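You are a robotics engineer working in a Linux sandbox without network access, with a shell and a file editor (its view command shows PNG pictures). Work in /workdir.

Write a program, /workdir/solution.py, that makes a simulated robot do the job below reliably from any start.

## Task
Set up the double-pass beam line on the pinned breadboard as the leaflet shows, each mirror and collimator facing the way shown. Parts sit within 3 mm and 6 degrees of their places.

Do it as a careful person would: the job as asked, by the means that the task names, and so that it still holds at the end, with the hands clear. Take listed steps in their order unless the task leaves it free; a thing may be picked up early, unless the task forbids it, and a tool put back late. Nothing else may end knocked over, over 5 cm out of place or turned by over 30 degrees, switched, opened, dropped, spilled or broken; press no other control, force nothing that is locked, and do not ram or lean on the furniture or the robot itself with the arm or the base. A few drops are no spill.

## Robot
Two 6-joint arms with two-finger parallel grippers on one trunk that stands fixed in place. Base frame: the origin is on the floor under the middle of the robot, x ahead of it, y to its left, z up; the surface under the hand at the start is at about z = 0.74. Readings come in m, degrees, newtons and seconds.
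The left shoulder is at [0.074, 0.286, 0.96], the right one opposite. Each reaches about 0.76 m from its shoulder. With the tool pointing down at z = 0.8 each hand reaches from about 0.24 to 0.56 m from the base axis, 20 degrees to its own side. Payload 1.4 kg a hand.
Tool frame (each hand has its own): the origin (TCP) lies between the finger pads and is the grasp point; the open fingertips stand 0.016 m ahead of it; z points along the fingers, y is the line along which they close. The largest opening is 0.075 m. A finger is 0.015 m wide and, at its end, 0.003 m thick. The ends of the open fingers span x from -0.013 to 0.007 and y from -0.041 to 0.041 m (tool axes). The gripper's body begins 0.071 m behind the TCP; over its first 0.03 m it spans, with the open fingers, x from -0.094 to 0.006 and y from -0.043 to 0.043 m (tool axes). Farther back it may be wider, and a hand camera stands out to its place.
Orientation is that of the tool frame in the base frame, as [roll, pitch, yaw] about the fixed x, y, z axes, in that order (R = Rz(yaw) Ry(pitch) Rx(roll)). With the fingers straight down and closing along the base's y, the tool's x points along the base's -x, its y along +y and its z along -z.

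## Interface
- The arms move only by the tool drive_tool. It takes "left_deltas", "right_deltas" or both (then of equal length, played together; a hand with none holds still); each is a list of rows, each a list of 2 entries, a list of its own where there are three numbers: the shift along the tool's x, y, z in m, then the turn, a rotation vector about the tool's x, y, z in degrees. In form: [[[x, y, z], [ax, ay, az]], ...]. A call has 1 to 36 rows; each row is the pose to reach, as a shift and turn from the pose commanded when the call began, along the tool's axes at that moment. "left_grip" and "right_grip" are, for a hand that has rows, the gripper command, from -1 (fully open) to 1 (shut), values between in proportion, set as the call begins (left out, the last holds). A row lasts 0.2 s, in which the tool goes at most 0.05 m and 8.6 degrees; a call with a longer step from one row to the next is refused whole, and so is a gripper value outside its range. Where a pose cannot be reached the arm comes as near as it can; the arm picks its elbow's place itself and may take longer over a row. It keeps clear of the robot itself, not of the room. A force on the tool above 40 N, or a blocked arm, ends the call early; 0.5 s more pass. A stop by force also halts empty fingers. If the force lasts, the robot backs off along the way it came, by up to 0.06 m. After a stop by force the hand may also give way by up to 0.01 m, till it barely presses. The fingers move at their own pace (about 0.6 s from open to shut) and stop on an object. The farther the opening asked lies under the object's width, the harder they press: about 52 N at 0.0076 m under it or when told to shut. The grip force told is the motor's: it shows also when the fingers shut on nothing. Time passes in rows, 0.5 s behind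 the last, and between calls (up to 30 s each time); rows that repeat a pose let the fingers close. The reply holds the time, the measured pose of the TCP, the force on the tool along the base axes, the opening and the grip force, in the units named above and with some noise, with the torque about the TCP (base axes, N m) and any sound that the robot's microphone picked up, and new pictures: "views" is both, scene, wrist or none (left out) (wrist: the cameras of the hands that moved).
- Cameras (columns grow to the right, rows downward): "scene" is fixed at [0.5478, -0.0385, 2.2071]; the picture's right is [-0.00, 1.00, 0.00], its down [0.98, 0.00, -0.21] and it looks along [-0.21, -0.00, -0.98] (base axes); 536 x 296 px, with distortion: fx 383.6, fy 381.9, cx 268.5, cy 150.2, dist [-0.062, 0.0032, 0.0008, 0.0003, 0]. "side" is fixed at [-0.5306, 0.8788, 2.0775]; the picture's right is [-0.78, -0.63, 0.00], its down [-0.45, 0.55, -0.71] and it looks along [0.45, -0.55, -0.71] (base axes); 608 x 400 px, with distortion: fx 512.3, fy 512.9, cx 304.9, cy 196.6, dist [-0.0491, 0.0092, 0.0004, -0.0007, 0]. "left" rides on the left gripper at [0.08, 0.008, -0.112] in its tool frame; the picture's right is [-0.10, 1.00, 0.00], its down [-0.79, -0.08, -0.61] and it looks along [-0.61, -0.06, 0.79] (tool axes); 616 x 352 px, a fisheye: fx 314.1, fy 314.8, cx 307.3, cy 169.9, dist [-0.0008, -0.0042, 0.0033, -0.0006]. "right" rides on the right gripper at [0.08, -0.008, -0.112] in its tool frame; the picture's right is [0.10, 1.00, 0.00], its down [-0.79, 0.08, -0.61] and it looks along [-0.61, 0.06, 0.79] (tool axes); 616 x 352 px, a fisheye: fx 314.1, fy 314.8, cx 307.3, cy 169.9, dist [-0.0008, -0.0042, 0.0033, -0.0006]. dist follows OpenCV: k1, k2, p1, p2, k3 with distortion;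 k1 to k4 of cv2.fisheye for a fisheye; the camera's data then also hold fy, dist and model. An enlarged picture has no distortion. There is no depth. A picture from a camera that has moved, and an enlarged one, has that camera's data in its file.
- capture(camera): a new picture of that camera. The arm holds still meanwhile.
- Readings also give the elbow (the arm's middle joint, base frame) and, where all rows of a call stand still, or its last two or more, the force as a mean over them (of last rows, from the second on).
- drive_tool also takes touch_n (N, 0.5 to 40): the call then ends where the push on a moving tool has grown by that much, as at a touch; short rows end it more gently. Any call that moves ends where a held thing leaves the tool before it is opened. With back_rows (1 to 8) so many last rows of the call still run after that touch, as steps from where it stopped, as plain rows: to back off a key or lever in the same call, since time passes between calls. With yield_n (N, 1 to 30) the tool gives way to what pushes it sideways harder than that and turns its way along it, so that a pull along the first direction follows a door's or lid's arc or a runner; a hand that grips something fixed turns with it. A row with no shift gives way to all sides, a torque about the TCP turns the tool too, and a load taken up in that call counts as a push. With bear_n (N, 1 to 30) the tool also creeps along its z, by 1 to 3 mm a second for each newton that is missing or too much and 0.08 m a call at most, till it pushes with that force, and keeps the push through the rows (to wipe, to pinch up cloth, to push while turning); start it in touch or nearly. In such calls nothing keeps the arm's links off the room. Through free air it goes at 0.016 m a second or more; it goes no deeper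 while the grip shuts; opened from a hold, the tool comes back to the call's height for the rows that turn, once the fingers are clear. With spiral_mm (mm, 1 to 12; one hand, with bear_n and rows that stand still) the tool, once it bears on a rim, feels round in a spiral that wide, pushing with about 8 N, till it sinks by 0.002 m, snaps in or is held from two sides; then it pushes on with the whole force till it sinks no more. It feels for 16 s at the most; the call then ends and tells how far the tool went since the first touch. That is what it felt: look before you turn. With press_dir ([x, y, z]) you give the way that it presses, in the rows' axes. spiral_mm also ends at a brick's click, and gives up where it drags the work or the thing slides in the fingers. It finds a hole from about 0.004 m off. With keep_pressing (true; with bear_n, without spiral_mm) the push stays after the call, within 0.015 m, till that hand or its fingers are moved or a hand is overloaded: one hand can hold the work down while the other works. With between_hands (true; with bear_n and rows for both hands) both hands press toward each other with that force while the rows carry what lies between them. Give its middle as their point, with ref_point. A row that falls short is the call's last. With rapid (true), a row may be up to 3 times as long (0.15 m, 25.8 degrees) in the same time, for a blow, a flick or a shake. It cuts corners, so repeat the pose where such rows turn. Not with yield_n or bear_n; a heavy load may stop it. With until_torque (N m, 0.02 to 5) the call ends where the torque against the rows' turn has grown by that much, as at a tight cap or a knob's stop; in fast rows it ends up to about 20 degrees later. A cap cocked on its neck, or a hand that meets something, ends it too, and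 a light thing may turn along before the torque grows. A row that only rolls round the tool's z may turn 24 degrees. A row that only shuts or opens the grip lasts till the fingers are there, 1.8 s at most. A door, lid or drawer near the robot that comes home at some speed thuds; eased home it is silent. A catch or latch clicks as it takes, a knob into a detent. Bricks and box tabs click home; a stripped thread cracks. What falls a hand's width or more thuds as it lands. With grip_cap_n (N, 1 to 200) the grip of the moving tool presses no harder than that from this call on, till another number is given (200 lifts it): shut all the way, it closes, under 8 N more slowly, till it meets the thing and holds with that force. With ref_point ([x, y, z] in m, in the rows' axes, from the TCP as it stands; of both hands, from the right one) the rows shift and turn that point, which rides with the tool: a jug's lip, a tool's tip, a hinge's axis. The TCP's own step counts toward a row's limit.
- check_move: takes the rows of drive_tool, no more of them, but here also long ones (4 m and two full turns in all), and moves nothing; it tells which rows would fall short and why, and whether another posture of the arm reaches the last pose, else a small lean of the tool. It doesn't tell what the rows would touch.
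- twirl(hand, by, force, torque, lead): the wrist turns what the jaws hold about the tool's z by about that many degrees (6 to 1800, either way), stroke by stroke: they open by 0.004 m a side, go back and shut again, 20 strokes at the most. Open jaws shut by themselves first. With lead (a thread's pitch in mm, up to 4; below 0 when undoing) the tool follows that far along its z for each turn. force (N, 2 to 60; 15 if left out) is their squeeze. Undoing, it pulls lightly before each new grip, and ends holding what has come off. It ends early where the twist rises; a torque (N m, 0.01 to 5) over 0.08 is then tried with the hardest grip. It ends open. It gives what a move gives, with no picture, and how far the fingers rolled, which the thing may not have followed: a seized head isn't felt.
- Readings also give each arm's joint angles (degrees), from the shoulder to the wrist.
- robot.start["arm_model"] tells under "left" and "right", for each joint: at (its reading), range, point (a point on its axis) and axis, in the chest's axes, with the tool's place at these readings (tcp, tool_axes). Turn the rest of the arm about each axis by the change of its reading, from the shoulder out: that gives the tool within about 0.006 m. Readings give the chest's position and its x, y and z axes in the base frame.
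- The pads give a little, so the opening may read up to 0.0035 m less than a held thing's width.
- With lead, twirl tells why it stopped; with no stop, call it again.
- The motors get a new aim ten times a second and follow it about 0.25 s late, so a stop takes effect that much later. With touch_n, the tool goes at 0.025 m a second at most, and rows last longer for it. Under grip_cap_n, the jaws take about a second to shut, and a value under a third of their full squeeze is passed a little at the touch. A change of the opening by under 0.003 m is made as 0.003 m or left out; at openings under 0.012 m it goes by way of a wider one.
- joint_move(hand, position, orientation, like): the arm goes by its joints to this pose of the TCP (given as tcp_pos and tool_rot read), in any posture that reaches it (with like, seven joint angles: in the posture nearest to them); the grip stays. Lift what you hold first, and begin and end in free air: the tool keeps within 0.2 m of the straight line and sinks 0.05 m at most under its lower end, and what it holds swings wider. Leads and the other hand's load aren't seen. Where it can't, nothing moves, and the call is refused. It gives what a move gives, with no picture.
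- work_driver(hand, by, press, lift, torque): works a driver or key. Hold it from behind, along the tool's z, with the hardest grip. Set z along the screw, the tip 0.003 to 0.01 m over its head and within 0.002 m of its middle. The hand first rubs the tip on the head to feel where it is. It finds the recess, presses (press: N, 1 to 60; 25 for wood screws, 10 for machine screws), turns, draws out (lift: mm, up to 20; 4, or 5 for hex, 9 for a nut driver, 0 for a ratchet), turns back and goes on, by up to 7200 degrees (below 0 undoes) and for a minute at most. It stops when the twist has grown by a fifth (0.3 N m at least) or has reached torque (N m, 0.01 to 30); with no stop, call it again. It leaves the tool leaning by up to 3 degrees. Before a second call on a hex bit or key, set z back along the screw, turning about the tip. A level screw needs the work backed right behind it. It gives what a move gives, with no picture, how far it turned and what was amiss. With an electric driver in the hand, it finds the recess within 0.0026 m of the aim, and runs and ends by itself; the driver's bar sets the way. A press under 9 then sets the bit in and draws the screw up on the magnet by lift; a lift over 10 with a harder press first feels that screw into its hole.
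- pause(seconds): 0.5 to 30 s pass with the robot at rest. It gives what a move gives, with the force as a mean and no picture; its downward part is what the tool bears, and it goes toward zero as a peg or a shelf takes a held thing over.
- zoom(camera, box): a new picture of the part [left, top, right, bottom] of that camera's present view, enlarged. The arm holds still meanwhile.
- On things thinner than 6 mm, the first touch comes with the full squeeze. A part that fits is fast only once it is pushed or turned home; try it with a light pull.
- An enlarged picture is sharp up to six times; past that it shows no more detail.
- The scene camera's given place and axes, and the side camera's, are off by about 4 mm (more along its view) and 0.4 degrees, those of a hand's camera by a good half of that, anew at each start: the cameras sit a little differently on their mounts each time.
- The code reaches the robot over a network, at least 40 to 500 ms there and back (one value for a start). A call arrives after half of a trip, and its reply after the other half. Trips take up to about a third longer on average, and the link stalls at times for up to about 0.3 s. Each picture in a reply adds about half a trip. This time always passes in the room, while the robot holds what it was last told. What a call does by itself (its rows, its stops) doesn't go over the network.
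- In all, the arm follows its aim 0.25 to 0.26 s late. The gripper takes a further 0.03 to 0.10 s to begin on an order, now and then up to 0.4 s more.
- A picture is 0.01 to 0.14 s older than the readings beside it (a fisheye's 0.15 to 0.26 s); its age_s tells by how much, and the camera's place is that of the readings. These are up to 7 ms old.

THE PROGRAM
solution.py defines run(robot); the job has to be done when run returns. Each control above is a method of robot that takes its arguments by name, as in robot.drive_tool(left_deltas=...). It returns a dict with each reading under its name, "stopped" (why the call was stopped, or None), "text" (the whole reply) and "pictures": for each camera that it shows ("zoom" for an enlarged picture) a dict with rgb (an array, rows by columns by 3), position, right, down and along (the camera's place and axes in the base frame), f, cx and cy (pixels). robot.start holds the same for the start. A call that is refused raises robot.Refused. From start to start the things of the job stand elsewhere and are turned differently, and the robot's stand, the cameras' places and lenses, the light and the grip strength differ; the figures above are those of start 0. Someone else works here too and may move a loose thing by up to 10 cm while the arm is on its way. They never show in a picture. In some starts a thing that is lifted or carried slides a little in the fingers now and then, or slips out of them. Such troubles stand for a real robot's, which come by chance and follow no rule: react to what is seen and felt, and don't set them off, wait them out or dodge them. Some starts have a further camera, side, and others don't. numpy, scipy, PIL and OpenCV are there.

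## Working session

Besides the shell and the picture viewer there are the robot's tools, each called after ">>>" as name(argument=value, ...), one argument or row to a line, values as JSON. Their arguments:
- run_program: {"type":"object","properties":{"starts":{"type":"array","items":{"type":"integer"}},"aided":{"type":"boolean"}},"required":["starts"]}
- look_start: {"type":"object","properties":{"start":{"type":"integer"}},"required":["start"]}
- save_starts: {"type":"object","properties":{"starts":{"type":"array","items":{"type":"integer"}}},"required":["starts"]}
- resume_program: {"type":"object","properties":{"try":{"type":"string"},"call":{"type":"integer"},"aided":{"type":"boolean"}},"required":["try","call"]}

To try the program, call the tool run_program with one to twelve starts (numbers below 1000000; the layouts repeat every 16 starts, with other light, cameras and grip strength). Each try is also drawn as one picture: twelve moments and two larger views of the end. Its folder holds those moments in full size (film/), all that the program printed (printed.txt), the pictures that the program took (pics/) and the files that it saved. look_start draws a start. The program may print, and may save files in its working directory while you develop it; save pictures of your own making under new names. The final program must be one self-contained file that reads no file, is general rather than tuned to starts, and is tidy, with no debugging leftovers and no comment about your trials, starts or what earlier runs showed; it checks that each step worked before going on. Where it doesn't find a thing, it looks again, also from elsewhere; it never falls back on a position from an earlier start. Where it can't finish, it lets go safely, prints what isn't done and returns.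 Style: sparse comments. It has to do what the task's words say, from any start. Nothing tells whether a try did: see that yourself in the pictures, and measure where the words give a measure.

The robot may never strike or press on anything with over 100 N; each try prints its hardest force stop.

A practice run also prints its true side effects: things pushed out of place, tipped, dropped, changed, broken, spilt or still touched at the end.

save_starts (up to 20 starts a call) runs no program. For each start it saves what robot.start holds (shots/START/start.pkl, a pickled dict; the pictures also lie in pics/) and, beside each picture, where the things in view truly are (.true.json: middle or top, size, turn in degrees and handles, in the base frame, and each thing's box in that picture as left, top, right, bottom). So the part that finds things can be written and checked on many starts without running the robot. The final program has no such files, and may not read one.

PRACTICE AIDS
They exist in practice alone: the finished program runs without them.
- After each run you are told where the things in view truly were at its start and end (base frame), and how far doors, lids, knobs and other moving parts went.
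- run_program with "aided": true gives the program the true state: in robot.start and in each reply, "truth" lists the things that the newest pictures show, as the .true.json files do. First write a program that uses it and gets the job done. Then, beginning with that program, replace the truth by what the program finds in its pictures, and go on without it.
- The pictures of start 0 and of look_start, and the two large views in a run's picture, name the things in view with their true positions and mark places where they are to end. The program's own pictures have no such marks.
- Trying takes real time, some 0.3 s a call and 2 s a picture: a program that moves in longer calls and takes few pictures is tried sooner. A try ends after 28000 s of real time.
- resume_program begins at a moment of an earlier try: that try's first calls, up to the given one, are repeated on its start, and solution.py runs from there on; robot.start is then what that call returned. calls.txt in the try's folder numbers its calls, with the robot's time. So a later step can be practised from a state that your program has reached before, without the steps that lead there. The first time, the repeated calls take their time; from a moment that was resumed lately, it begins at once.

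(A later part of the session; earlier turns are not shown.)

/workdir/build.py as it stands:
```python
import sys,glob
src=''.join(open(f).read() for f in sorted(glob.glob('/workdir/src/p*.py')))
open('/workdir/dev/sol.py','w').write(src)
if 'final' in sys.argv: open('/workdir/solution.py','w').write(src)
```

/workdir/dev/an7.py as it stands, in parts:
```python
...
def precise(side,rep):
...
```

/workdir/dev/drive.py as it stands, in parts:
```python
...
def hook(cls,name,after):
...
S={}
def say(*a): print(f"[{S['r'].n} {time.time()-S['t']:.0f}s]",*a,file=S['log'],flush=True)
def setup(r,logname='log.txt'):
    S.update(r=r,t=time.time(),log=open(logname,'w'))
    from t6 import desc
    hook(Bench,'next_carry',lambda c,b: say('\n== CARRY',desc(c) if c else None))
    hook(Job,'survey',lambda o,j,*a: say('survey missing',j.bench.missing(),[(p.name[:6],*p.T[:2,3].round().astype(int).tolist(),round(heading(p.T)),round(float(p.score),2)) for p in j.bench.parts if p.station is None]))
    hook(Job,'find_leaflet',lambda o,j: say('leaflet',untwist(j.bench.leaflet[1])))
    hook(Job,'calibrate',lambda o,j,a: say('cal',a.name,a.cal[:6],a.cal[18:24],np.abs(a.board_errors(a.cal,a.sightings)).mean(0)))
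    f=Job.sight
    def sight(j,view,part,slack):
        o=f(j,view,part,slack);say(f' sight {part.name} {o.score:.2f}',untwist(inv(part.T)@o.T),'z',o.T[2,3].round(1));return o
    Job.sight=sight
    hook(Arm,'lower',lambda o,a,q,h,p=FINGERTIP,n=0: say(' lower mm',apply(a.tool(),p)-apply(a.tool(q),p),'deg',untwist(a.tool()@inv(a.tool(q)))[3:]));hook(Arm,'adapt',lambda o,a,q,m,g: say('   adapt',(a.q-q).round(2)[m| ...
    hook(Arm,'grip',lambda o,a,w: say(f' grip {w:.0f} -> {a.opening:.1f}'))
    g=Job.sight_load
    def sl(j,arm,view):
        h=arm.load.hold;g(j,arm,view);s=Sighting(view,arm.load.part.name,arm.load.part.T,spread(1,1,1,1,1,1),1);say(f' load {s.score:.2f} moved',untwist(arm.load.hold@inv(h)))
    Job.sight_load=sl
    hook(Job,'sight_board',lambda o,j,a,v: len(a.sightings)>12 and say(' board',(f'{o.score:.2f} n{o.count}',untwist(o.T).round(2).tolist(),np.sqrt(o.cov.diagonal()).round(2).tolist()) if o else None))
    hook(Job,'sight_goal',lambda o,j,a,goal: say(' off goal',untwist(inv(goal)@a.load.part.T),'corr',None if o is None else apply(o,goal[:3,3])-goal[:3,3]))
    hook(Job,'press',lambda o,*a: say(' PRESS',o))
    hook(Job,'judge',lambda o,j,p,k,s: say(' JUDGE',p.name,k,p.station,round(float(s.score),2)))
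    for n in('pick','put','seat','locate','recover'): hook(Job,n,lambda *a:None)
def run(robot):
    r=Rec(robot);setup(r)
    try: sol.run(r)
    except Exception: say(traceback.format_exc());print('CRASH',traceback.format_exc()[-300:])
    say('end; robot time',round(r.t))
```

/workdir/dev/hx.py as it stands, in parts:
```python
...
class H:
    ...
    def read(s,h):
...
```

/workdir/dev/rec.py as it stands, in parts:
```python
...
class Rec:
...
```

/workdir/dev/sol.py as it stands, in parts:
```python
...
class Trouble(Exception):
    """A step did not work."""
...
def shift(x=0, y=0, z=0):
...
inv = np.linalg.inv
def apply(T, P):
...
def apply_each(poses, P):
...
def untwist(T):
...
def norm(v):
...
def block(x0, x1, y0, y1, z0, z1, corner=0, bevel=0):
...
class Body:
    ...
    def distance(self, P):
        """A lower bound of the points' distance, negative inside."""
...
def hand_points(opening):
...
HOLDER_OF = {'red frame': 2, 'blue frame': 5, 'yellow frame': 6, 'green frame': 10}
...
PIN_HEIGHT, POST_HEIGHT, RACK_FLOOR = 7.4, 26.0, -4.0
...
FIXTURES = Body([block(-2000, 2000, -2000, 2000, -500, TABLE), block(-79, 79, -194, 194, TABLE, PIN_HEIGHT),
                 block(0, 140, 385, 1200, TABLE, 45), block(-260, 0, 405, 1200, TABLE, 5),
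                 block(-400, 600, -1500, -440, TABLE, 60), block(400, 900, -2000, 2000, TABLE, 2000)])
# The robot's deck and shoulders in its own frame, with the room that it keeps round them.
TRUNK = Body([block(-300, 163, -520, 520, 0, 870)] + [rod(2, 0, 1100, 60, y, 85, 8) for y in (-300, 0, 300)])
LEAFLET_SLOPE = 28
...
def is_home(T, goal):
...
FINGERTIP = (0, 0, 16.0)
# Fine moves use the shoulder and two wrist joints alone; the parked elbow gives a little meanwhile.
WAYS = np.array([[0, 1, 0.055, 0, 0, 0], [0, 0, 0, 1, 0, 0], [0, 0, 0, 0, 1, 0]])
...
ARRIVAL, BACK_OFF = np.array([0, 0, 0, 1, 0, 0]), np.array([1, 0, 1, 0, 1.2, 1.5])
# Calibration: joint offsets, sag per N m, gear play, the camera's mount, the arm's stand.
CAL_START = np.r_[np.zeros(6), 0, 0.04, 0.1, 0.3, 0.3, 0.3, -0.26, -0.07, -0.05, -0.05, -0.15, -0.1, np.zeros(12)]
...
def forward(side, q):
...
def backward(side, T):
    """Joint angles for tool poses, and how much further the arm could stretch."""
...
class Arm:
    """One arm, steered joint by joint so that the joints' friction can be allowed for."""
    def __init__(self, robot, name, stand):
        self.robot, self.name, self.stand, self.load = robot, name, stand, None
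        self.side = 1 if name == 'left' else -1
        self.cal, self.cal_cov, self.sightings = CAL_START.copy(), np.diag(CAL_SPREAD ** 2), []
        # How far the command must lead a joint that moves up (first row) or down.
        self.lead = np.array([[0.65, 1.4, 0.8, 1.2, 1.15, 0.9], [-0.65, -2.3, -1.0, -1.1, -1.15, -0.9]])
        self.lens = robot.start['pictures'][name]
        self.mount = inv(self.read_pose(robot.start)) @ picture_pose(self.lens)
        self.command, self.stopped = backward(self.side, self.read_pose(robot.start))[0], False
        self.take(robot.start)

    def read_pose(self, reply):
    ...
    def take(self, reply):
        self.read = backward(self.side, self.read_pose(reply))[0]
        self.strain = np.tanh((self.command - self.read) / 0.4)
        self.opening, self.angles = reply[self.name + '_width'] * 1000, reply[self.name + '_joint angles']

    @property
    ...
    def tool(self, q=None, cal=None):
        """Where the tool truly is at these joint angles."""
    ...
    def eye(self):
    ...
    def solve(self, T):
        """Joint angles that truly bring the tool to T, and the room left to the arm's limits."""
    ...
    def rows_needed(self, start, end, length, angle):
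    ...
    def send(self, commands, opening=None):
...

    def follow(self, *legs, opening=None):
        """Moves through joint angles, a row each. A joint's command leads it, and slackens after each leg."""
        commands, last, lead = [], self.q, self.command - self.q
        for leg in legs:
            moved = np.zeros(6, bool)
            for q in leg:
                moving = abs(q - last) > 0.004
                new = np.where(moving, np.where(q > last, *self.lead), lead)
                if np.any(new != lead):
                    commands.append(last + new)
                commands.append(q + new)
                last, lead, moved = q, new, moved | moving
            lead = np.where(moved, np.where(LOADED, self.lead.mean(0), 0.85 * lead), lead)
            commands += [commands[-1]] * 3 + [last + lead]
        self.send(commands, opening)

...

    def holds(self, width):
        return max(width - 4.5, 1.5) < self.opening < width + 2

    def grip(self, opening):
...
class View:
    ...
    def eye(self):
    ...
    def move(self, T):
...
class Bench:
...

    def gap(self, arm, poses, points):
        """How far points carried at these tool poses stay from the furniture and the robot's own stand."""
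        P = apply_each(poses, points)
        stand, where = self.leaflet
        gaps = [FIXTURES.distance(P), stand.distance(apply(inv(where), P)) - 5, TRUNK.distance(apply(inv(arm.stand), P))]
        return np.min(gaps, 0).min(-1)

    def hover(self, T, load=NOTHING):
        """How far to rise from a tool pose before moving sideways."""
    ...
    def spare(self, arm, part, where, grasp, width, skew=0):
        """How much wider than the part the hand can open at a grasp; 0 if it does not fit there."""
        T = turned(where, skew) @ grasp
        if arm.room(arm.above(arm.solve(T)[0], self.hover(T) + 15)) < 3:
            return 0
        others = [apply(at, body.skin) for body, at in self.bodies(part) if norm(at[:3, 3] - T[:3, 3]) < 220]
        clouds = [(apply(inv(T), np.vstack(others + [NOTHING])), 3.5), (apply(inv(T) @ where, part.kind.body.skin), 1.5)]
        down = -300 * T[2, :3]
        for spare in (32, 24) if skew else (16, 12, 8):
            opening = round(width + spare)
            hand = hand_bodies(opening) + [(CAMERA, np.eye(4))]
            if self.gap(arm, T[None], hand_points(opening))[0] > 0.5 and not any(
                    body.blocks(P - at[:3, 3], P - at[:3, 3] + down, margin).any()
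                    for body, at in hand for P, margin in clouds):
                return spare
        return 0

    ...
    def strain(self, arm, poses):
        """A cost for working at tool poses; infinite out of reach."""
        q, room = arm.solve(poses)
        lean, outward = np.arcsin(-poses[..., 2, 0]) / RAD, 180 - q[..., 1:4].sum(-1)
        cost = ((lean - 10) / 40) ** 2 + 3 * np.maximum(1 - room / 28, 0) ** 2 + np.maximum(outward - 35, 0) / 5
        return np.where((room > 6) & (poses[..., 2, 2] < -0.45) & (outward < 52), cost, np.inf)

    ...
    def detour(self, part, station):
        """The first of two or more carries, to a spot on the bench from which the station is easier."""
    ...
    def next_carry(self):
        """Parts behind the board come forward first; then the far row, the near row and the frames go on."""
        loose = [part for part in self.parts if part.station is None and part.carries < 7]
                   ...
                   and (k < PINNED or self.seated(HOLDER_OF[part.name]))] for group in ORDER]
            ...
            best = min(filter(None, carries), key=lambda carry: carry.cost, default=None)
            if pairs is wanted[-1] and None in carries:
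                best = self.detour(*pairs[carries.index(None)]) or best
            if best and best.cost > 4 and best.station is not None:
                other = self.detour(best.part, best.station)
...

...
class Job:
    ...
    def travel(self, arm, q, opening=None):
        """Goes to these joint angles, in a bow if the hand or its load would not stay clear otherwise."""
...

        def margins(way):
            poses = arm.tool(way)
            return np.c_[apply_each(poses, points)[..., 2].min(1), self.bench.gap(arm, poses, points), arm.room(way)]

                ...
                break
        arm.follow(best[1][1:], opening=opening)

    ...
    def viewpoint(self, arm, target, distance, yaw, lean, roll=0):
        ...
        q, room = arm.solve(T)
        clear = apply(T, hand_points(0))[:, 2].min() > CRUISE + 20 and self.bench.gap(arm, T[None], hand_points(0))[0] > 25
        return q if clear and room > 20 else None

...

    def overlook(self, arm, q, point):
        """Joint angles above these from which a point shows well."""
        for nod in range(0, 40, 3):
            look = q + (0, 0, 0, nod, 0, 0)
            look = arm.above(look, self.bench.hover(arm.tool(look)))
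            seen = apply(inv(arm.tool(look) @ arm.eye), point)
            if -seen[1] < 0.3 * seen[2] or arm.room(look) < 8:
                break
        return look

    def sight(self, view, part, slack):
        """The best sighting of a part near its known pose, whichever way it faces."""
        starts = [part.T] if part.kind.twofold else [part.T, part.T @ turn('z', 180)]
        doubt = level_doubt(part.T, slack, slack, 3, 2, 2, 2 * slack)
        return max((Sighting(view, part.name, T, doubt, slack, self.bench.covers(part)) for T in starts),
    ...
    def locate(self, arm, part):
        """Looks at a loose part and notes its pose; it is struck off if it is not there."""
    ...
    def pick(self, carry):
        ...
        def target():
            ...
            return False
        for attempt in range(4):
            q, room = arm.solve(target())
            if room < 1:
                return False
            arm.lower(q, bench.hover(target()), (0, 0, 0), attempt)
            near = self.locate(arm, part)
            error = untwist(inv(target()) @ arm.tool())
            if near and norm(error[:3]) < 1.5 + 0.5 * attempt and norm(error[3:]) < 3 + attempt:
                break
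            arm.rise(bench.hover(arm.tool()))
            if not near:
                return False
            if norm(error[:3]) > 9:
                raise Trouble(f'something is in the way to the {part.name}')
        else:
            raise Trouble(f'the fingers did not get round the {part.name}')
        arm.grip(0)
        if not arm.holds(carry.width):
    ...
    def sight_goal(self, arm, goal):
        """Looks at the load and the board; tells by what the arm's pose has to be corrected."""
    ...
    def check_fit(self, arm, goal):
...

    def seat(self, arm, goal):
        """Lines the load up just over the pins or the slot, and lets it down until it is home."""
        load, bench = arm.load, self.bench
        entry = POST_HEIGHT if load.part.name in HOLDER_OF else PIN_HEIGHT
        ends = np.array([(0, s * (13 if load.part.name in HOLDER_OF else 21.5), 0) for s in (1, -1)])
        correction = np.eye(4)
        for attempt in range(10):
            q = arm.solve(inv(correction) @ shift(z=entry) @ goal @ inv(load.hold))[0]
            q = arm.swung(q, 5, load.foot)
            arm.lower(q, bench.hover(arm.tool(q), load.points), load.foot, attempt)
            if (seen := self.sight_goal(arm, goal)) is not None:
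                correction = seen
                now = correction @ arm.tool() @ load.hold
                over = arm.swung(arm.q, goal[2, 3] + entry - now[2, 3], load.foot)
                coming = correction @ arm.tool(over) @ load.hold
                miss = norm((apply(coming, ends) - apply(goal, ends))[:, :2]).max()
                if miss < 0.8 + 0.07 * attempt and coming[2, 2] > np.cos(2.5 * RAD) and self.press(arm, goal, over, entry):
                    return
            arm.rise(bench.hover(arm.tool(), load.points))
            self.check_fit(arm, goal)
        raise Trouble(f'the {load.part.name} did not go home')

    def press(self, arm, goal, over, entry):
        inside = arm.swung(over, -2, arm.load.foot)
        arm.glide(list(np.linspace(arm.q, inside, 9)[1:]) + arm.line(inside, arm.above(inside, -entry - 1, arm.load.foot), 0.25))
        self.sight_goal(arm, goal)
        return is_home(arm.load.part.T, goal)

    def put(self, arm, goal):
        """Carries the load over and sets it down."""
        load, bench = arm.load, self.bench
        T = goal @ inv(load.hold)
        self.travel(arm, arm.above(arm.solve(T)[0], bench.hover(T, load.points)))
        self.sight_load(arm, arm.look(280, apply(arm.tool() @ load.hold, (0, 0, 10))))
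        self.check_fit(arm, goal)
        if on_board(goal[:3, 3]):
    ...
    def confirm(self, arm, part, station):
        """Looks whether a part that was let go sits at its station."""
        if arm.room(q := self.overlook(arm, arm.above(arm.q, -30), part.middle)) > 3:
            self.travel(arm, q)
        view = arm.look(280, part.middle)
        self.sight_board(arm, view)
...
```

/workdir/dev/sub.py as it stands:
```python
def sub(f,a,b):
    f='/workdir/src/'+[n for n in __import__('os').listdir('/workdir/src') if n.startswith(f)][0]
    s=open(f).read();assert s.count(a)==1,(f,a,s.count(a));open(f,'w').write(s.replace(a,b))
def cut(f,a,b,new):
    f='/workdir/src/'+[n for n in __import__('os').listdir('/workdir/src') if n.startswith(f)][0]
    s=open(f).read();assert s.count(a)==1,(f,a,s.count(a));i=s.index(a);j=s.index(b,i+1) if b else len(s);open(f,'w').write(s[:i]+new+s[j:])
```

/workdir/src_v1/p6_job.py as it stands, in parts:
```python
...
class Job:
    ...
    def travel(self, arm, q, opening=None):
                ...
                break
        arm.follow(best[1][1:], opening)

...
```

```bash
cd /workdir/dev; export OMP_NUM_THREADS=1 OPENBLAS_NUM_THREADS=1; cat > ed.py <<'E'
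from sub import *
cut('p3','# Fine moves use','# Calibration: joint','''# Fine moves use the shoulder and two wrist joints alone. Three joints bear the arm's weight.
STEERED, LOADED = np.array([[0, 1, 0, 1, 1, 0], [0, 1, 1, 1, 0, 0]], bool)
''')
sub('p3','''        self.lens = robot.start''','''        self.ways = np.eye(6)[STEERED]
        self.lens = robot.start''')
sub('p3','''        self.read = backward(self.side, self.read_pose(reply))[0]
        self.strain = np.tanh((self.command - self.read) / 0.4)
        self.opening, self.angles = reply[self.name + '_width'] * 1000, reply[self.name + '_joint angles']
''','''        """Notes a reply; the joint angles and the tool's pose, both rounded, refine each other."""
        self.opening, self.angles = reply[self.name + '_width'] * 1000, reply[self.name + '_joint angles']
        q, steps = np.delete(self.angles, 2), np.vstack([np.zeros(6), 0.01 * np.eye(6)])
        off = untwist(inv(self.read_pose(reply)) @ forward(self.side, q + steps)) * (0.4, 0.4, 0.4, 0.8, 0.8, 0.8)
        J = (off[1:] - off[0]) / 0.01
        self.read = q - np.linalg.solve(J @ J.T + np.eye(6), J @ off[0])
        self.strain = np.tanh((self.command - self.read) / 0.4)
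''')
cut('p3','    def follow(self','    def holds(','''    def follow(self, path, opening=None, gain=0.0):
        """Moves through joint angles, a row each. A joint's command leads it, and slackens at the end.
        With a gain, the leads are corrected by where the joints came to rest."""
        commands, last, lead, way = [], self.q, self.command - self.q, np.zeros(6)
        for q in path:
            way = np.where(abs(q - last) > 0.004, np.sign(q - last), way)
            new = np.where(way == 0, lead, np.where(way > 0, *self.lead))
            if np.any(new != lead):
                commands.append(last + new)
            commands.append(q + new)
            last, lead = q, new
        slack = np.where(way == 0, lead, np.where(LOADED, self.lead.mean(0), 0.75 * lead))
        self.send(commands + [commands[-1]] * 3 + [last + slack], opening)
        self.lead -= gain * np.clip(self.q - last, -1, 1) * [way > 0, way < 0]
        self.lead = np.clip(self.lead, [[0.2], [-4]], [[3], [-0.2]])

    def glide(self, path, joints=STEERED, gain=0.0):
        """A fine move. The parked elbow gives a little as the shoulder turns; by how much is learnt."""
        start = self.q
        self.follow(np.where(joints, path, start), gain=gain)
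        change = self.q - start
        if gain and abs(change[1]) > 3:
            self.ways[0, 2] += 0.3 * (np.clip(change[2] / change[1], -0.1, 0.1) - self.ways[0, 2])

    def line(self, start, end, pace=1.0):
        """A smooth joint-space path."""
        n = max(self.rows_needed(start, end, 28 * pace, 5 * pace) + 1, 4)
        return list(start + (end - start) * (0.5 - 0.5 * np.cos(np.pi * np.arange(1, n + 1) / n))[:, None])

    def steer(self, q, point, goal, count=3):
        """Joint angles near these that bring a point of the tool to the goal by a fine move."""
        ways = self.ways[:count]
        for _ in range(4):
            here, *moved = apply_each(self.tool(np.vstack([q, q + 0.1 * ways])), np.array([point]))[:, 0]
            q = q + np.linalg.lstsq((moved - here).T / 0.1, goal - here, rcond=0.06)[0] @ ways
        return q

    def above(self, q, height, point=FINGERTIP):
        return self.steer(q, point, apply(self.tool(q), point) + (0, 0, height), 2)

    def swung(self, q, height, point):
        """Joint angles that hold the point higher by the shoulder alone, on an arc."""
        step = 0.5 * self.ways[0]
        return q + step * height / (apply(self.tool(q + step), point)[2] - apply(self.tool(q), point)[2])

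    def lower(self, q, height, point=FINGERTIP):
        """Goes to above these joint angles and brings a point of the tool straight down to its place there."""
        self.follow(self.line(self.q, self.above(q, height, point)), gain=0.25)
        self.reach(point, apply(self.tool(q), point))

    def reach(self, point, goal):
        self.glide(self.line(self.q, self.steer(self.q, point, goal), 0.35), gain=0.5)

    def home_in(self, point, goal, tolerance, height=0):
        """Nudges the steered joints until the point is at the goal, or a swing of that height short of it."""
        for attempt in range(10):
            q = self.swung(self.steer(self.q, point, goal), height, point)
            off = abs(q - self.q) > np.multiply(tolerance, 1 + attempt / 8) @ np.eye(6)[STEERED]
            if not off[STEERED].any() or abs(q - self.q).max() > 4:
                break
            self.glide(self.line(self.q, q), off & STEERED, 0.35)
        return not off[STEERED].any()

    def rise(self, height):
        self.glide(self.line(self.q, self.above(self.q, height), 0.4))

''')
sub('p2','block(-300, 163, -520, 520, 0, 870)','block(-300, 168, -520, 520, 0, 875)')
sub('p5','''    def gap(self, arm, poses, points):
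        """How far points carried at these tool poses stay from the furniture and the robot's own stand."""
        P = apply_each(poses, points)
        stand, where = self.leaflet
        gaps = [FIXTURES.distance(P), stand.distance(apply(inv(where), P)) - 5, TRUNK.distance(apply(inv(arm.stand), P))]
''','''    def gap(self, arm, angles, points):
        """How far points of the tool stay from the furniture and the robot's trunk at these joint angles."""
        P, (stand, where) = apply_each(arm.tool(angles), points), self.leaflet
        gaps = [FIXTURES.distance(P), stand.distance(apply(inv(where), P)) - 5,
                TRUNK.distance(apply_each(forward(arm.side, angles), points))]
''')
sub('p5','''        if arm.room(arm.above(arm.solve(T)[0], self.hover(T) + 15)) < 3:
''','''        q = arm.solve(T)[0]
        top = arm.above(q, self.hover(T) + 15)
        if arm.room(top) < 3:
''')
sub('p5','self.gap(arm, T[None], hand_points(opening))[0] > 0.5','self.gap(arm, np.array([q, top]), hand_points(opening)).min() > 0.5')
sub('p6','''            poses = arm.tool(way)
            return np.c_[apply_each(poses, points)[..., 2].min(1), self.bench.gap(arm, poses, points), arm.room(way)]''',
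'''            return np.c_[apply_each(arm.tool(way), points)[..., 2].min(1), self.bench.gap(arm, way, points), arm.room(way)]''')
sub('p6','self.bench.gap(arm, T[None], hand_points(0))[0] > 25','self.bench.gap(arm, q[None], hand_points(0))[0] > 20')
sub('p6','arm.follow(best[1][1:], opening=opening)','arm.follow(best[1][1:], opening)')
cut('p7','    def overlook(','    def sight(','''    def overlook(self, arm, q, point):
        """Joint angles above these from which a point shows well."""
        best = None
        for nod in range(0, 40, 3):
            look = q + (0, 0, 0, nod, 0, 0)
            look = arm.above(look, self.bench.hover(arm.tool(look)))
            if nod and (arm.room(look) < 6 or self.bench.gap(arm, look[None], hand_points(60))[0] < 5):
                break
            best, seen = look, apply(inv(arm.tool(look) @ arm.eye), point)
            if -seen[1] < 0.3 * seen[2]:
                break
        return best

''')
cut('p7','''        for attempt in range(4):
            q, room = arm.solve(target())''','        arm.grip(0)','''        q, room = arm.solve(target())
        if room < 1:
            return False
        top = max(apply(part.T, part.kind.body.corners)[:, 2].max() + 5, 48)
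        over = top - apply(target(), hand_points(round(arm.opening)))[:, 2].min()
        arm.lower(arm.above(q, over), bench.hover(target()) - over)
        if not self.locate(arm, part):
            arm.rise(bench.hover(arm.tool()))
            return False
        for height, tolerance in ((over, (0.5, 0.4, 0.4)), (0, (0.2, 0.3, 0.3))):
            if not height:
                arm.reach((0, 0, 0), target()[:3, 3])
            if not arm.home_in((0, 0, 0), target()[:3, 3] + (0, 0, height), tolerance):
                raise Trouble(f'the fingers did not get round the {part.name}')
''')
cut('p7','    def seat(self','    def put(self','''    def seat(self, arm, goal):
        """Lines the load up just over the pins or the slot, and lets it down until it is home."""
        load, bench = arm.load, self.bench
        entry = POST_HEIGHT if load.part.name in HOLDER_OF else PIN_HEIGHT
        aim, presses = shift(z=entry) @ goal, 0
        for _ in range(6):
            q = arm.swung(arm.solve(aim @ inv(load.hold))[0], 6, load.foot)
            arm.lower(q, bench.hover(arm.tool(q), load.points), load.foot)
            for look in range(4):
                if (correction := self.sight_goal(arm, goal)) is None:
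                    break
                aim = inv(correction) @ shift(z=entry) @ goal
                there = arm.steer(arm.q, load.foot, aim[:3, 3])
                askew = untwist(inv(aim) @ arm.tool(there) @ load.hold)[3:]
                if norm(askew[:2]) > 2.5 or abs(askew[2]) > 1.3:
                    break
                if look and (abs(there - arm.q)[3:5] < 0.2 + 0.03 * look).all():
                    if self.press(arm, goal, aim, entry):
                        return
                    break
                arm.home_in(load.foot, aim[:3, 3], (0.35, 0.12, 0.14), 6)
            arm.rise(bench.hover(arm.tool(), load.points))
            self.check_fit(arm, goal)
        raise Trouble(f'the {load.part.name} did not go home')

    def press(self, arm, goal, aim, entry):
        """Swings the load in by the shoulder alone, then pushes it straight home."""
        foot = arm.load.foot
        inside = arm.swung(arm.q, aim[2, 3] - 2 - apply(arm.tool(), foot)[2], foot)
        home = arm.above(inside, -entry - 1, foot)
        arm.glide(list(np.linspace(arm.q, inside, 9)[1:]) + arm.line(inside, home, 0.25))
        self.sight_goal(arm, goal)
        return is_home(arm.load.part.T, goal)

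''')
sub('p7','aim, presses = shift(z=entry) @ goal, 0','aim = shift(z=entry) @ goal')
sub('p7','''        if arm.room(q := self.overlook(arm, arm.above(arm.q, -30), part.middle)) > 3:
            self.travel(arm, q)
''','''        self.travel(arm, self.overlook(arm, arm.above(arm.q, -30), part.middle))
''')
sub('p5','''            if pairs is wanted[-1] and None in carries:
                best = self.detour(*pairs[carries.index(None)]) or best
''','''            if pairs and pairs is wanted[-1]:
                hardest = max(range(len(pairs)), key=lambda k: carries[k].cost if carries[k] else np.inf)
                best = carries[hardest] or self.detour(*pairs[hardest]) or best
''')
E
python3 ed.py; python3 ../build.py
python3 - <<'E'
s=open('drive.py').read()
i=s.index("    hook(Arm,'lower'");j=s.index("    hook(Arm,'grip'")
s=s[:i]+"""    hook(Arm,'reach',lambda o,a,p,g: say(' reach mm',apply(a.tool(),p)-g,'give %.3f'%a.ways[0,2],'lead',a.lead.round(1).tolist()))
    h=Arm.home_in
    def hi(a,p,g,t,height=0):
        n=S['r'].n;o=h(a,p,g,t,height);say(' home_in',o,S['r'].n-n,'nudges',(a.swung(a.steer(a.q,p,g),height,p)-a.q)[STEERED]);return o
    Arm.home_in=hi
"""+s[j:]
s=s.replace("    r=Rec(robot);setup(r)","    r=Rec(robot);setup(r);open('sol.py','w').write(open(sol.__file__).read())")
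open('drive.py','w').write(s)
E
printf "import sys; sys.path.insert(0,'/workdir/dev')\nfrom drive import run\n" > ../solution.py
cat > t19.py <<'E'
from moves import *
from an7 import precise
f=open('../runs/017_start12/calls.pkl','rb')
class R: start=pickle.load(f)
a=Arm(R,'right',np.eye(4));E=[]
for k in range(150):
    n,kw,r=pickle.load(f)
    if n=='drive_tool' and 'right_deltas' in kw: a.take(r);E.append(np.r_[a.read-precise(-1,r)[0],untwist(inv(a.read_pose(r))@forward(-1,a.read))])
print(np.std(E,0).round(3).tolist())
E
python3 t19.py; (python3 t6.py 0 1 2 3 4 5 6 7 > o1.txt 2>&1 & python3 t6.py 8 9 10 11 12 13 14 15 > o2.txt 2>&1; wait); cat o1.txt o2.txt | cut -c1-420
```

```text
[0.014, 0.042, 0.033, 0.018, 0.016, 0.004, 0.028, 0.039, 0.058, 0.027, 0.025, 0.023]
0 [458. -60.] 19 carries 36 s iris>None l c2.8 tilt40/40 w7 room9/71; end mirr>None l c2.0 tilt10/10 w28 room78/78 LEFT []
1 [508.  40.] 20 carries 23 s input co>None r c2.3 tilt35/35 w30 room23/26; end mirr>None l c2.0 tilt10/10 w28 room47/57; red fram>None r c1.3 tilt15/15 w6 room74/35 LEFT []
2 [558. -10.] 20 carries 12 s input co>None l c2.8 tilt40/40 w30 room15/64; end mirr>None l c3.6 tilt10/10 w28 room83/37; red fram>None r c1.8 tilt15/15 w6 room30/24 LEFT []
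3 [ 458. -110.] 17 carries 28 s  LEFT []
4 [508. -60.] 17 carries 17 s  LEFT []
5 [558. -60.] 22 carries 15 s holder>None l c5.0 tilt50/50 w14 room7/43 skew30; input co>None l c2.3 tilt35/35 w30 room30/68; splitter>None l c2.7 tilt10/10 w24 room86/71; iris>None l c1.8 tilt15/15 w7 room33/92; end mirr>None l c3.5 tilt10/10 w28 room69/60 LEFT []
6 [608. -60.] 21 carries 9 s isolator>None l c6.6 tilt50/50 w28 room7/45 skew-30; splitter>3 r c4.6 tilt45/45 w24 room47/11; end mirr>None l c5.1 tilt10/10 w28 room68/31; shutter>None l c1.4 tilt15/15 w13 room35/49; red fram>None r c5.3 tilt30/30 w6 room43/66 LEFT []
7 [ 458. -110.] 17 carries 23 s  LEFT []
8 [558.  40.] 21 carries 23 s output c>None r c4.0 tilt55/55 w30 room16/31; input co>None l c1.3 tilt10/10 w14 room67/33; end mirr>None l c4.1 tilt10/10 w28 room53/89; red fram>None r c1.7 tilt25/25 w6 room73/32 LEFT []
9 [558. -60.] 19 carries 14 s modulato>None r c3.1 tilt35/35 w30 room13/50; holder>None l c2.0 tilt10/10 w14 room71/55; end mirr>None l c3.6 tilt10/10 w28 room68/35 LEFT [('input collimator', [761.0, 211.0], 162)]
10 [408.  40.] 19 carries 34 s isolator>None r c2.0 tilt20/20 w28 room29/37; end mirr>None l c2.1 tilt5/5 w28 room35/66 LEFT []
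11 [508.  90.] 19 carries 30 s end mirr>None l c2.7 tilt10/10 w28 room90/61; red fram>None r c1.4 tilt25/25 w6 room99/33 LEFT []
12 [458. -60.] 17 carries 27 s  LEFT []
13 [ 508. -110.] 18 carries 21 s end mirr>None l c1.9 tilt10/10 w28 room74/80 LEFT []
14 [ 458. -110.] 18 carries 24 s end mirr>None l c1.9 tilt10/10 w28 room87/60 LEFT []
15 [508. -10.] 18 carries 19 s input co>None l c4.1 tilt55/55 w14 room18/24 LEFT []
```

```bash
cd /workdir/dev; export OMP_NUM_THREADS=1 OPENBLAS_NUM_THREADS=1; python3 - <<'E'
from sub import *
sub('p5',' & (outward < 52), cost',', cost')
sub('p5','np.maximum(outward - 35, 0) / 5','np.maximum(outward - 40, 0) / 8')
E
python3 ../build.py; python3 t6.py 9 | cut -c1-400
```

```text
9 [558. -60.] 21 carries 19 s input co>None l c4.8 tilt60/60 w30 room18/24; modulato>None r c2.8 tilt40/40 w30 room32/52; holder>None l c2.0 tilt10/10 w14 room71/55; end mirr>None l c3.6 tilt10/10 w28 room68/40 LEFT []
```

>>> run_program(
  starts=[12,3],
)

```text
start 12: the program ran to its end; ended at 1543 s after 608 calls; force stops 0; side effects: dp output is still touched; picture: runs/019_start12/film.png
truly, at the start (base frame, m): input collimator middle [0.598, 0.168, 0.763], turned -19.0 degrees; isolator middle [0.295, 0.003, 0.762], turned 146.0 degrees; splitter block middle [0.447, 0.282, 0.762], turned -89.0 degrees; modulator middle [0.289, -0.209, 0.766], turned 11.0 degrees; iris mount middle [0.227, 0.143, 0.767], turned 154.0 degrees; end mirror middle [0.324, 0.104, 0.763], turned -94.0 degrees; folding mirror middle [0.245, -0.282, 0.763], turned 105.0 degrees; shutter block middle [0.353, 0.325, 0.763], turned 78.0 degrees; output collimator middle [0.561, -0.315, 0.763], turned 119.0 degrees; slotted holder middle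 [0.388, 0.187, 0.757], turned -175.0 degrees; slotted holder middle [0.274, 0.262, 0.757], turned -55.0 degrees; slotted holder middle [0.458, 0.2, 0.757], turned -26.0 degrees; slotted holder middle [0.326, -0.297, 0.757], turned -11.0 degrees; half-wave plate middle [0.489, -0.374, 0.77], turned -90.0 degrees; framed lens middle [0.489, -0.326, 0.77], turned -90.0 degrees; quarter-wave plate middle [0.417, -0.326, 0.77], turned -90.0 degrees
truly, at the end (base frame, m): input collimator middle [0.539, 0.228, 0.763], turned 23.0 degrees; isolator middle [0.501, 0.066, 0.774], turned -90.0 degrees; splitter block middle [0.501, -0.018, 0.774], turned -90.0 degrees; modulator middle [0.501, -0.06, 0.778], turned -90.0 degrees; iris mount middle [0.501, -0.186, 0.779], turned -90.0 degrees; end mirror middle [0.501, -0.23, 0.775], turned -90.0 degrees; folding mirror middle [0.245, -0.282, 0.763], turned 105.0 degrees; shutter block middle [0.353, 0.325, 0.763], turned 78.0 degrees; output collimator middle [0.417, -0.232, 0.878], turned 90.0 degrees; slotted holder middle [0.501, 0.024, 0.769], turned -90.0 degrees; slotted holder middle [0.274, 0.262, 0.757], turned -55.0 degrees; slotted holder middle [0.501, -0.144, 0.769], turned -90.0 degrees; slotted holder middle [0.501, -0.102, 0.769], turned 91.0 degrees; half-wave plate middle [0.489, -0.374, 0.77], turned -90.0 degrees; framed lens middle [0.489, -0.326, 0.77], turned -90.0 degrees; quarter-wave plate middle [0.417, -0.326, 0.77], turned -90.0 degrees
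the end mirror did not go home
the splitter did not go home
the splitter did not go home
the right arm was stopped: out of reach
the output collimator has shifted too much in the fingers
CRASH ,**k)
             ~^^^^^^^^
  File "/workdir/dev/sol.py", line 1619, in recover
    self.put_aside(arm)
    ~~~~~~~~~~~~~~^^^^^
  File "/workdir/dev/sol.py", line 1611, in put_aside
    self.put(arm, carry.goal)
                  ^^^^^^^^^^
AttributeError: 'NoneType' object has no attribute 'goal'

start 3: the program ran to its end; ended at 1075 s after 492 calls; force stops 0; side effects: dp input is still touched; picture: runs/019_start3/film.png
truly, at the start (base frame, m): input collimator middle [0.578, 0.104, 0.763], turned -88.0 degrees; isolator middle [0.296, -0.358, 0.762], turned 41.0 degrees; splitter block middle [0.236, -0.145, 0.762], turned 149.0 degrees; modulator middle [0.313, -0.178, 0.766], turned 106.0 degrees; iris mount middle [0.254, 0.004, 0.767], turned 126.0 degrees; end mirror middle [0.476, 0.129, 0.763], turned 75.0 degrees; folding mirror middle [0.257, -0.427, 0.763], turned 74.0 degrees; shutter block middle [0.311, 0.173, 0.763], turned 178.0 degrees; output collimator middle [0.291, -0.275, 0.763], turned -143.0 degrees; slotted holder middle [0.559, -0.217, 0.757], turned 175.0 degrees; slotted holder middle [0.478, 0.205, 0.757], turned -112.0 degrees; slotted holder middle [0.331, 0.076, 0.757], turned -101.0 degrees; slotted holder middle [0.371, 0.168, 0.757], turned -4.0 degrees; half-wave plate middle [0.489, -0.424, 0.77], turned -90.0 degrees; framed lens middle [0.489, -0.376, 0.77], turned -90.0 degrees; quarter-wave plate middle [0.417, -0.376, 0.77], turned -90.0 degrees
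truly, at the end (base frame, m): input collimator middle [0.497, 0.061, 0.874], turned -90.0 degrees; isolator middle [0.501, 0.016, 0.774], turned 90.0 degrees; splitter block middle [0.236, -0.145, 0.762], turned 149.0 degrees; modulator middle [0.501, -0.11, 0.778], turned 90.0 degrees; iris mount middle [0.501, -0.236, 0.779], turned 90.0 degrees; end mirror middle [0.476, 0.129, 0.763], turned 75.0 degrees; folding mirror middle [0.257, -0.427, 0.763], turned 74.0 degrees; shutter block middle [0.311, 0.173, 0.763], turned 178.0 degrees; output collimator middle [0.291, -0.275, 0.763], turned -143.0 degrees; slotted holder middle [0.612, -0.191, 0.757], turned 176.0 degrees; slotted holder middle [0.501, -0.026, 0.769], turned -90.0 degrees; slotted holder middle [0.501, -0.152, 0.769], turned -90.0 degrees; slotted holder middle [0.501, -0.194, 0.769], turned -90.0 degrees; half-wave plate middle [0.489, -0.424, 0.77], turned -90.0 degrees; framed lens middle [0.489, -0.376, 0.77], turned -90.0 degrees; quarter-wave plate middle [0.417, -0.376, 0.77], turned -90.0 degrees
the holder is not where it was seen
the iris did not go home
the input collimator has shifted too much in the fingers
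CRASH ,**k)
             ~^^^^^^^^
  File "/workdir/dev/sol.py", line 1619, in recover
    self.put_aside(arm)
    ~~~~~~~~~~~~~~^^^^^
  File "/workdir/dev/sol.py", line 1611, in put_aside
    self.put(arm, carry.goal)
                  ^^^^^^^^^^
AttributeError: 'NoneType' object has no attribute 'goal'
```

```bash
cd /workdir; grep -v "board" runs/019_start12/log.txt | sed 's/lead.*//; s/corr.*//' | cut -c1-110 | sed -n 6,42p; echo; for r in 12 3; do grep "CARRY\|PRESS\|!! [^p]\|JUDGE" runs/019_start$r/log.txt | sed 's/^\[[0-9]* \([0-9]*s\)\]//; s/ tilt.*//' | tr '\n' ' '; echo; done
```

```text
== CARRY isolator>1 l c0.4 tilt10/10 w28 room73/51
[111 225s]  sight isolator 0.71 [ 0.04  2.62 -3.23  0.94  1.    0.63] z -13.4
[113 228s]  reach mm [-0.91  0.89 -1.38] give 0.009 
[114 229s]  sight isolator 0.69 [-0.31  0.26 -0.19 -0.26 -0.16 -0.3 ] z -13.6
[115 231s]  home_in True 1 nudges [-0.16  0.16  0.2 ]
[116 232s]  reach mm [-1.33  0.35 -0.45] give 0.015 
[116 232s]  home_in True 0 nudges [-0.06 -0.21  0.3 ]
[117 234s]  grip 0 -> 27.6
[120 246s]  load 0.72 moved [-0.45 -0.14  0.19  0.6   0.18  0.55]
[122 253s]  reach mm [-1.34 -1.96 -0.17] give 0.025 
[123 255s]  load 0.77 moved [ 0.04  0.02 -0.17  0.08  0.23  0.3 ]
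[123 255s]  off goal [ 3.01 -0.11 14.59  0.16 -1.11 -0.4 ] 
[127 265s]  home_in True 4 nudges [ 0.19 -0.15  0.06]
[128 266s]  load 0.79 moved [ 0.15  0.16  0.35  0.2  -0.13  0.07]
[128 266s]  off goal [ 1.34  2.27 14.88  0.95 -0.58 -0.39] 
[130 273s]  load 0.75 moved [-0.97 -0.01 -0.02 -0.19  3.54  0.24]
[130 273s]  off goal [ 0.63 -0.99 -0.88 -3.34  0.03 -0.55] 
[130 273s]  PRESS True
[131 275s]  grip 40 -> 39.6
[134 280s]  sight isolator 0.74 [ 0.89 -0.49 -2.04 -3.22 -1.27 -0.8 ] z -2.0
[134 280s]  JUDGE isolator 1 1 0.74
[134 285s] 
== CARRY holder>5 r c0.4 tilt10/10 w14 room29/46
[139 300s]  sight holder 0.28 [ 0.28 -1.    1.29 -1.03 -2.22  0.52] z -8.8
[141 305s]  reach mm [-3.16 -0.05 -2.18] give 0.011 
[142 306s]  sight holder 0.74 [-1.86  0.04 -1.85 -0.44  0.29 -0.44] z -13.2
[143 308s]  home_in True 1 nudges [ 0.15 -0.07  0.01]
[144 310s]  reach mm [ 0.01 -0.43  0.19] give 0.016 
[144 310s]  home_in True 0 nudges [ 0.06 -0.03 -0.14]
[145 311s]  grip 0 -> 13.3
[148 325s]  load 0.75 moved [-0.69 -0.31  0.14 -0.22  0.36  0.7 ]
[150 332s]  reach mm [1.4  0.78 2.68] give 0.029 
[151 333s]  load 0.74 moved [ 0.55  0.05 -1.26  0.35 -0.01 -0.34]
[151 333s]  off goal [-0.49  2.39 17.62  1.12 -0.06  0.3 ] 
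[152 338s]  home_in True 1 nudges [-0.13 -0.13  0.02]
[153 339s]  load 0.75 moved [-0.03 -0.07  0.46 -0.33  0.04  0.06]
[153 339s]  off goal [-0.89  1.84 12.51  0.77  0.28  0.38] 

== CARRY isolator>1 l c0.4   PRESS True   JUDGE isolator 1 1 0.74 == CARRY holder>5 r c0.4   PRESS True   JUDGE holder 5 5 0.77 == CARRY holder>2 l c0.4   PRESS False   PRESS False   PRESS True   JUDGE holder 2 2 0.83 == CARRY modulato>4 r c0.5 == CARRY modulato>4 r c0.5   PRESS False   PRESS True   JUDGE modulator 4 4 0.72 == CARRY end mirr>8 r c0.6  !! seat: the end mirror did not go home == CARRY end mirr>8 r c0.6   PRESS True   JUDGE end mirror 8 8 0.69 == CARRY input co>0 l c0.7 == CARRY splitter>3 l c0.8  !! seat: the splitter did not go home == CARRY splitter>3 r c0.8  !! seat: the splitter did not go home == CARRY splitter>3 r c1.0   PRESS True   JUDGE splitter 3 3 0.74 == CARRY holder>6 r c1.1   PRESS True   JUDGE holder 6 6 0.66 == CARRY iris>7 r c2.9 == CARRY iris>7 r c3.1   PRESS True   JUDGE iris 7 7 0.6 == CARRY input co>None l c1.2 == CARRY input co>0 l c0.7 == CARRY input co>None l c1.2 == CARRY input co>0 l c0.5 == CARRY input co>0 l c0.6 == CARRY input co>0 l c0.5 == CARRY output c>12 r c0.5 
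== CARRY holder>5 r c0.4  !! locate: the holder is not where it was seen == CARRY holder>5 r c0.4   PRESS True   JUDGE holder 5 5 0.83 == CARRY isolator>1 r c0.4   PRESS False   PRESS True   JUDGE isolator 1 1 0.7 == CARRY modulato>4 r c0.5   PRESS True   JUDGE modulator 4 4 0.74 == CARRY holder>2 l c0.5   PRESS True   JUDGE holder 2 2 0.81 == CARRY holder>6 r c0.5   PRESS False   PRESS False   PRESS True   JUDGE holder 6 6 0.84 == CARRY iris>7 r c0.5  !! seat: the iris did not go home == CARRY iris>7 r c0.4 == CARRY iris>7 r c0.4   PRESS False   PRESS False   PRESS False   PRESS True   JUDGE iris 7 7 0.64 == CARRY input co>0 l c0.6 
```

```bash
cd /workdir/dev; export OMP_NUM_THREADS=1 OPENBLAS_NUM_THREADS=1; df -h /workdir | tail -1; du -sh ../runs; free -g | head -2; time (python3 dump.py 019_start12 & python3 dump.py 019_start3; wait)
```

```text
/dev/vda        252G  5.0G   77G   7% /
3.5G	../runs
               total        used        free      shared  buff/cache   available
Mem:               3           0           3           0           0           3
the holder is not where it was seen
the iris did not go home
the input collimator has shifted too much in the fingers
492 AttributeError("'NoneType' object has no attribute 'goal'")
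88
the end mirror did not go home
the splitter did not go home
the splitter did not go home
the right arm was stopped: out of reach
the output collimator has shifted too much in the fingers
608 AttributeError("'NoneType' object has no attribute 'goal'")
125
real	1m46.416s
user	3m3.586s
sys	0m1.693s
```

```bash
cd /workdir; grep -v "board\|reach\|home_in" runs/019_start12/log.txt | sed 's/lead.*//; s/corr.*//' | cut -c1-100 | grep -A22 "CARRY end mirr" | head -24;  grep -v "board\|reach\|home_in" runs/019_start12/log.txt | sed 's/lead.*//; s/corr.*//' | cut -c1-100 | grep -A20 "CARRY input co>0 l c0.5" | head -22; tail -32 runs/019_start3/log.txt | head -12 | cut -c1-110
```

```text
== CARRY end mirr>8 r c0.6 tilt9/10 w28 room50/62
[290 692s]  sight end mirror 0.65 [-1.55 -1.28 -3.8  -0.37  0.72 -0.3 ] z -13.9
[293 696s]  sight end mirror 0.66 [ 0.79  0.57  0.32  0.08 -0.22 -0.07] z -13.6
[297 703s]  grip 0 -> 26.9
[300 715s]  load 0.70 moved [-0.12 -0.28 -0.92  0.13 -0.11 -0.33]
[303 723s]  load 0.69 moved [ 0.25 -0.02 -0.43  0.16 -0.12  0.05]
[303 723s]  off goal [-1.05  3.99 15.51  1.44  0.38 -0.05] 
[307 736s]  load 0.69 moved [ 0.01 -0.03 -0.07 -0.01  0.03  0.02]
[307 736s]  off goal [-0.34  1.78 11.87  0.58  0.28  0.03] 
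[311 748s]  load 0.71 moved [ 0.    0.   -0.03  0.01 -0.02 -0.  ]
[311 748s]  off goal [-0.41  0.18 12.36  0.26  0.16 -0.07] 
[315 759s]  load 0.69 moved [-0.05  0.    0.09 -0.01 -0.01  0.05]
[315 760s]  off goal [-1.08  3.62 14.66  1.15  0.29 -0.04] 
[319 771s]  load 0.70 moved [ 0.01 -0.   -0.08  0.01  0.02 -0.04]
[319 771s]  off goal [-0.65  1.98 13.37  0.75  0.    0.27] 
[323 783s]  load 0.69 moved [-0.03  0.07  0.05  0.04 -0.02  0.03]
[323 783s]  off goal [-0.36  4.18 15.86  1.39  0.21 -0.17] 
[324 787s] !! seat: the end mirror did not go home
[324 787s] !! put: the end mirror did not go home
[328 802s]  load 0.69 moved [-0.02 -0.07 -0.07 -0.16 -0.04 -0.11]
[331 811s]  grip 40 -> 40.0
[332 815s] 
== CARRY end mirr>8 r c0.6 tilt10/10 w28 room47/26
[336 825s]  sight end mirror 0.65 [ 1.08 -1.61 -5.65 -0.53  0.07 -1.22] z -15.6
== CARRY input co>0 l c0.5 tilt10/10 w14 room61/68
[584 1485s]  sight input collimator 0.73 [ -0.1    1.25  -2.64  -0.    -2.22 179.9 ] z -12.6
[584 1485s] 
== CARRY input co>0 l c0.6 tilt10/10 w30 room60/57
[587 1491s]  sight input collimator 0.72 [ 0.48  0.9  -1.94  1.5   0.11  0.06] z -14.6
[590 1495s]  sight input collimator 0.76 [  -0.51   -0.63    0.91    0.29    0.06 -179.81] z -13.7
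[591 1498s] 
== CARRY input co>0 l c0.5 tilt10/10 w14 room62/68
[594 1504s]  sight input collimator 0.72 [ -0.02   0.75   0.33  -0.11  -1.56 179.78] z -13.4
[594 1506s] 
== CARRY output c>12 r c0.5 tilt10/10 w14 room56/82
[598 1517s]  sight output collimator 0.72 [-1.46  0.12 -2.63 -0.12 -0.64 -0.22] z -13.0
[601 1521s]  sight output collimator 0.70 [ 0.07 -0.16  0.37  0.15  0.49  0.3 ] z -12.6
[604 1525s]  grip 0 -> 13.1
[607 1535s]  load 0.68 moved [ 1.93 -0.73 -3.11 -0.09 -1.61  0.52]
[607 1535s] !! put: the output collimator has shifted too much in the fingers
[608 1540s] Traceback (most recent call last):
  File "/workdir/dev/sol.py", line 1629, in perform
    self.put(arm, carry.goal)
    ~~~~~~~~^^^^^^^^^^^^^^^^^
  File "/workdir/dev/drive.py", line 9, in g
    try: out=f(*a,**k)
    ~~~~~~~~~~~~~~^^^^^^^^^^^
  File "/workdir/dev/sol.py", line 1538, in check_fit
    raise Trouble(f'the {load.part.name} has shifted too much in the fingers')
sol.Trouble: the input collimator has shifted too much in the fingers

During handling of the above exception, another exception occurred:

Traceback (most recent call last):
  File "/workdir/dev/drive.py", line 43, in run
    try: sol.run(r)
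         ~~~~~~~^^^
  File "/workdir/dev/sol.py", line 1652, in run
```

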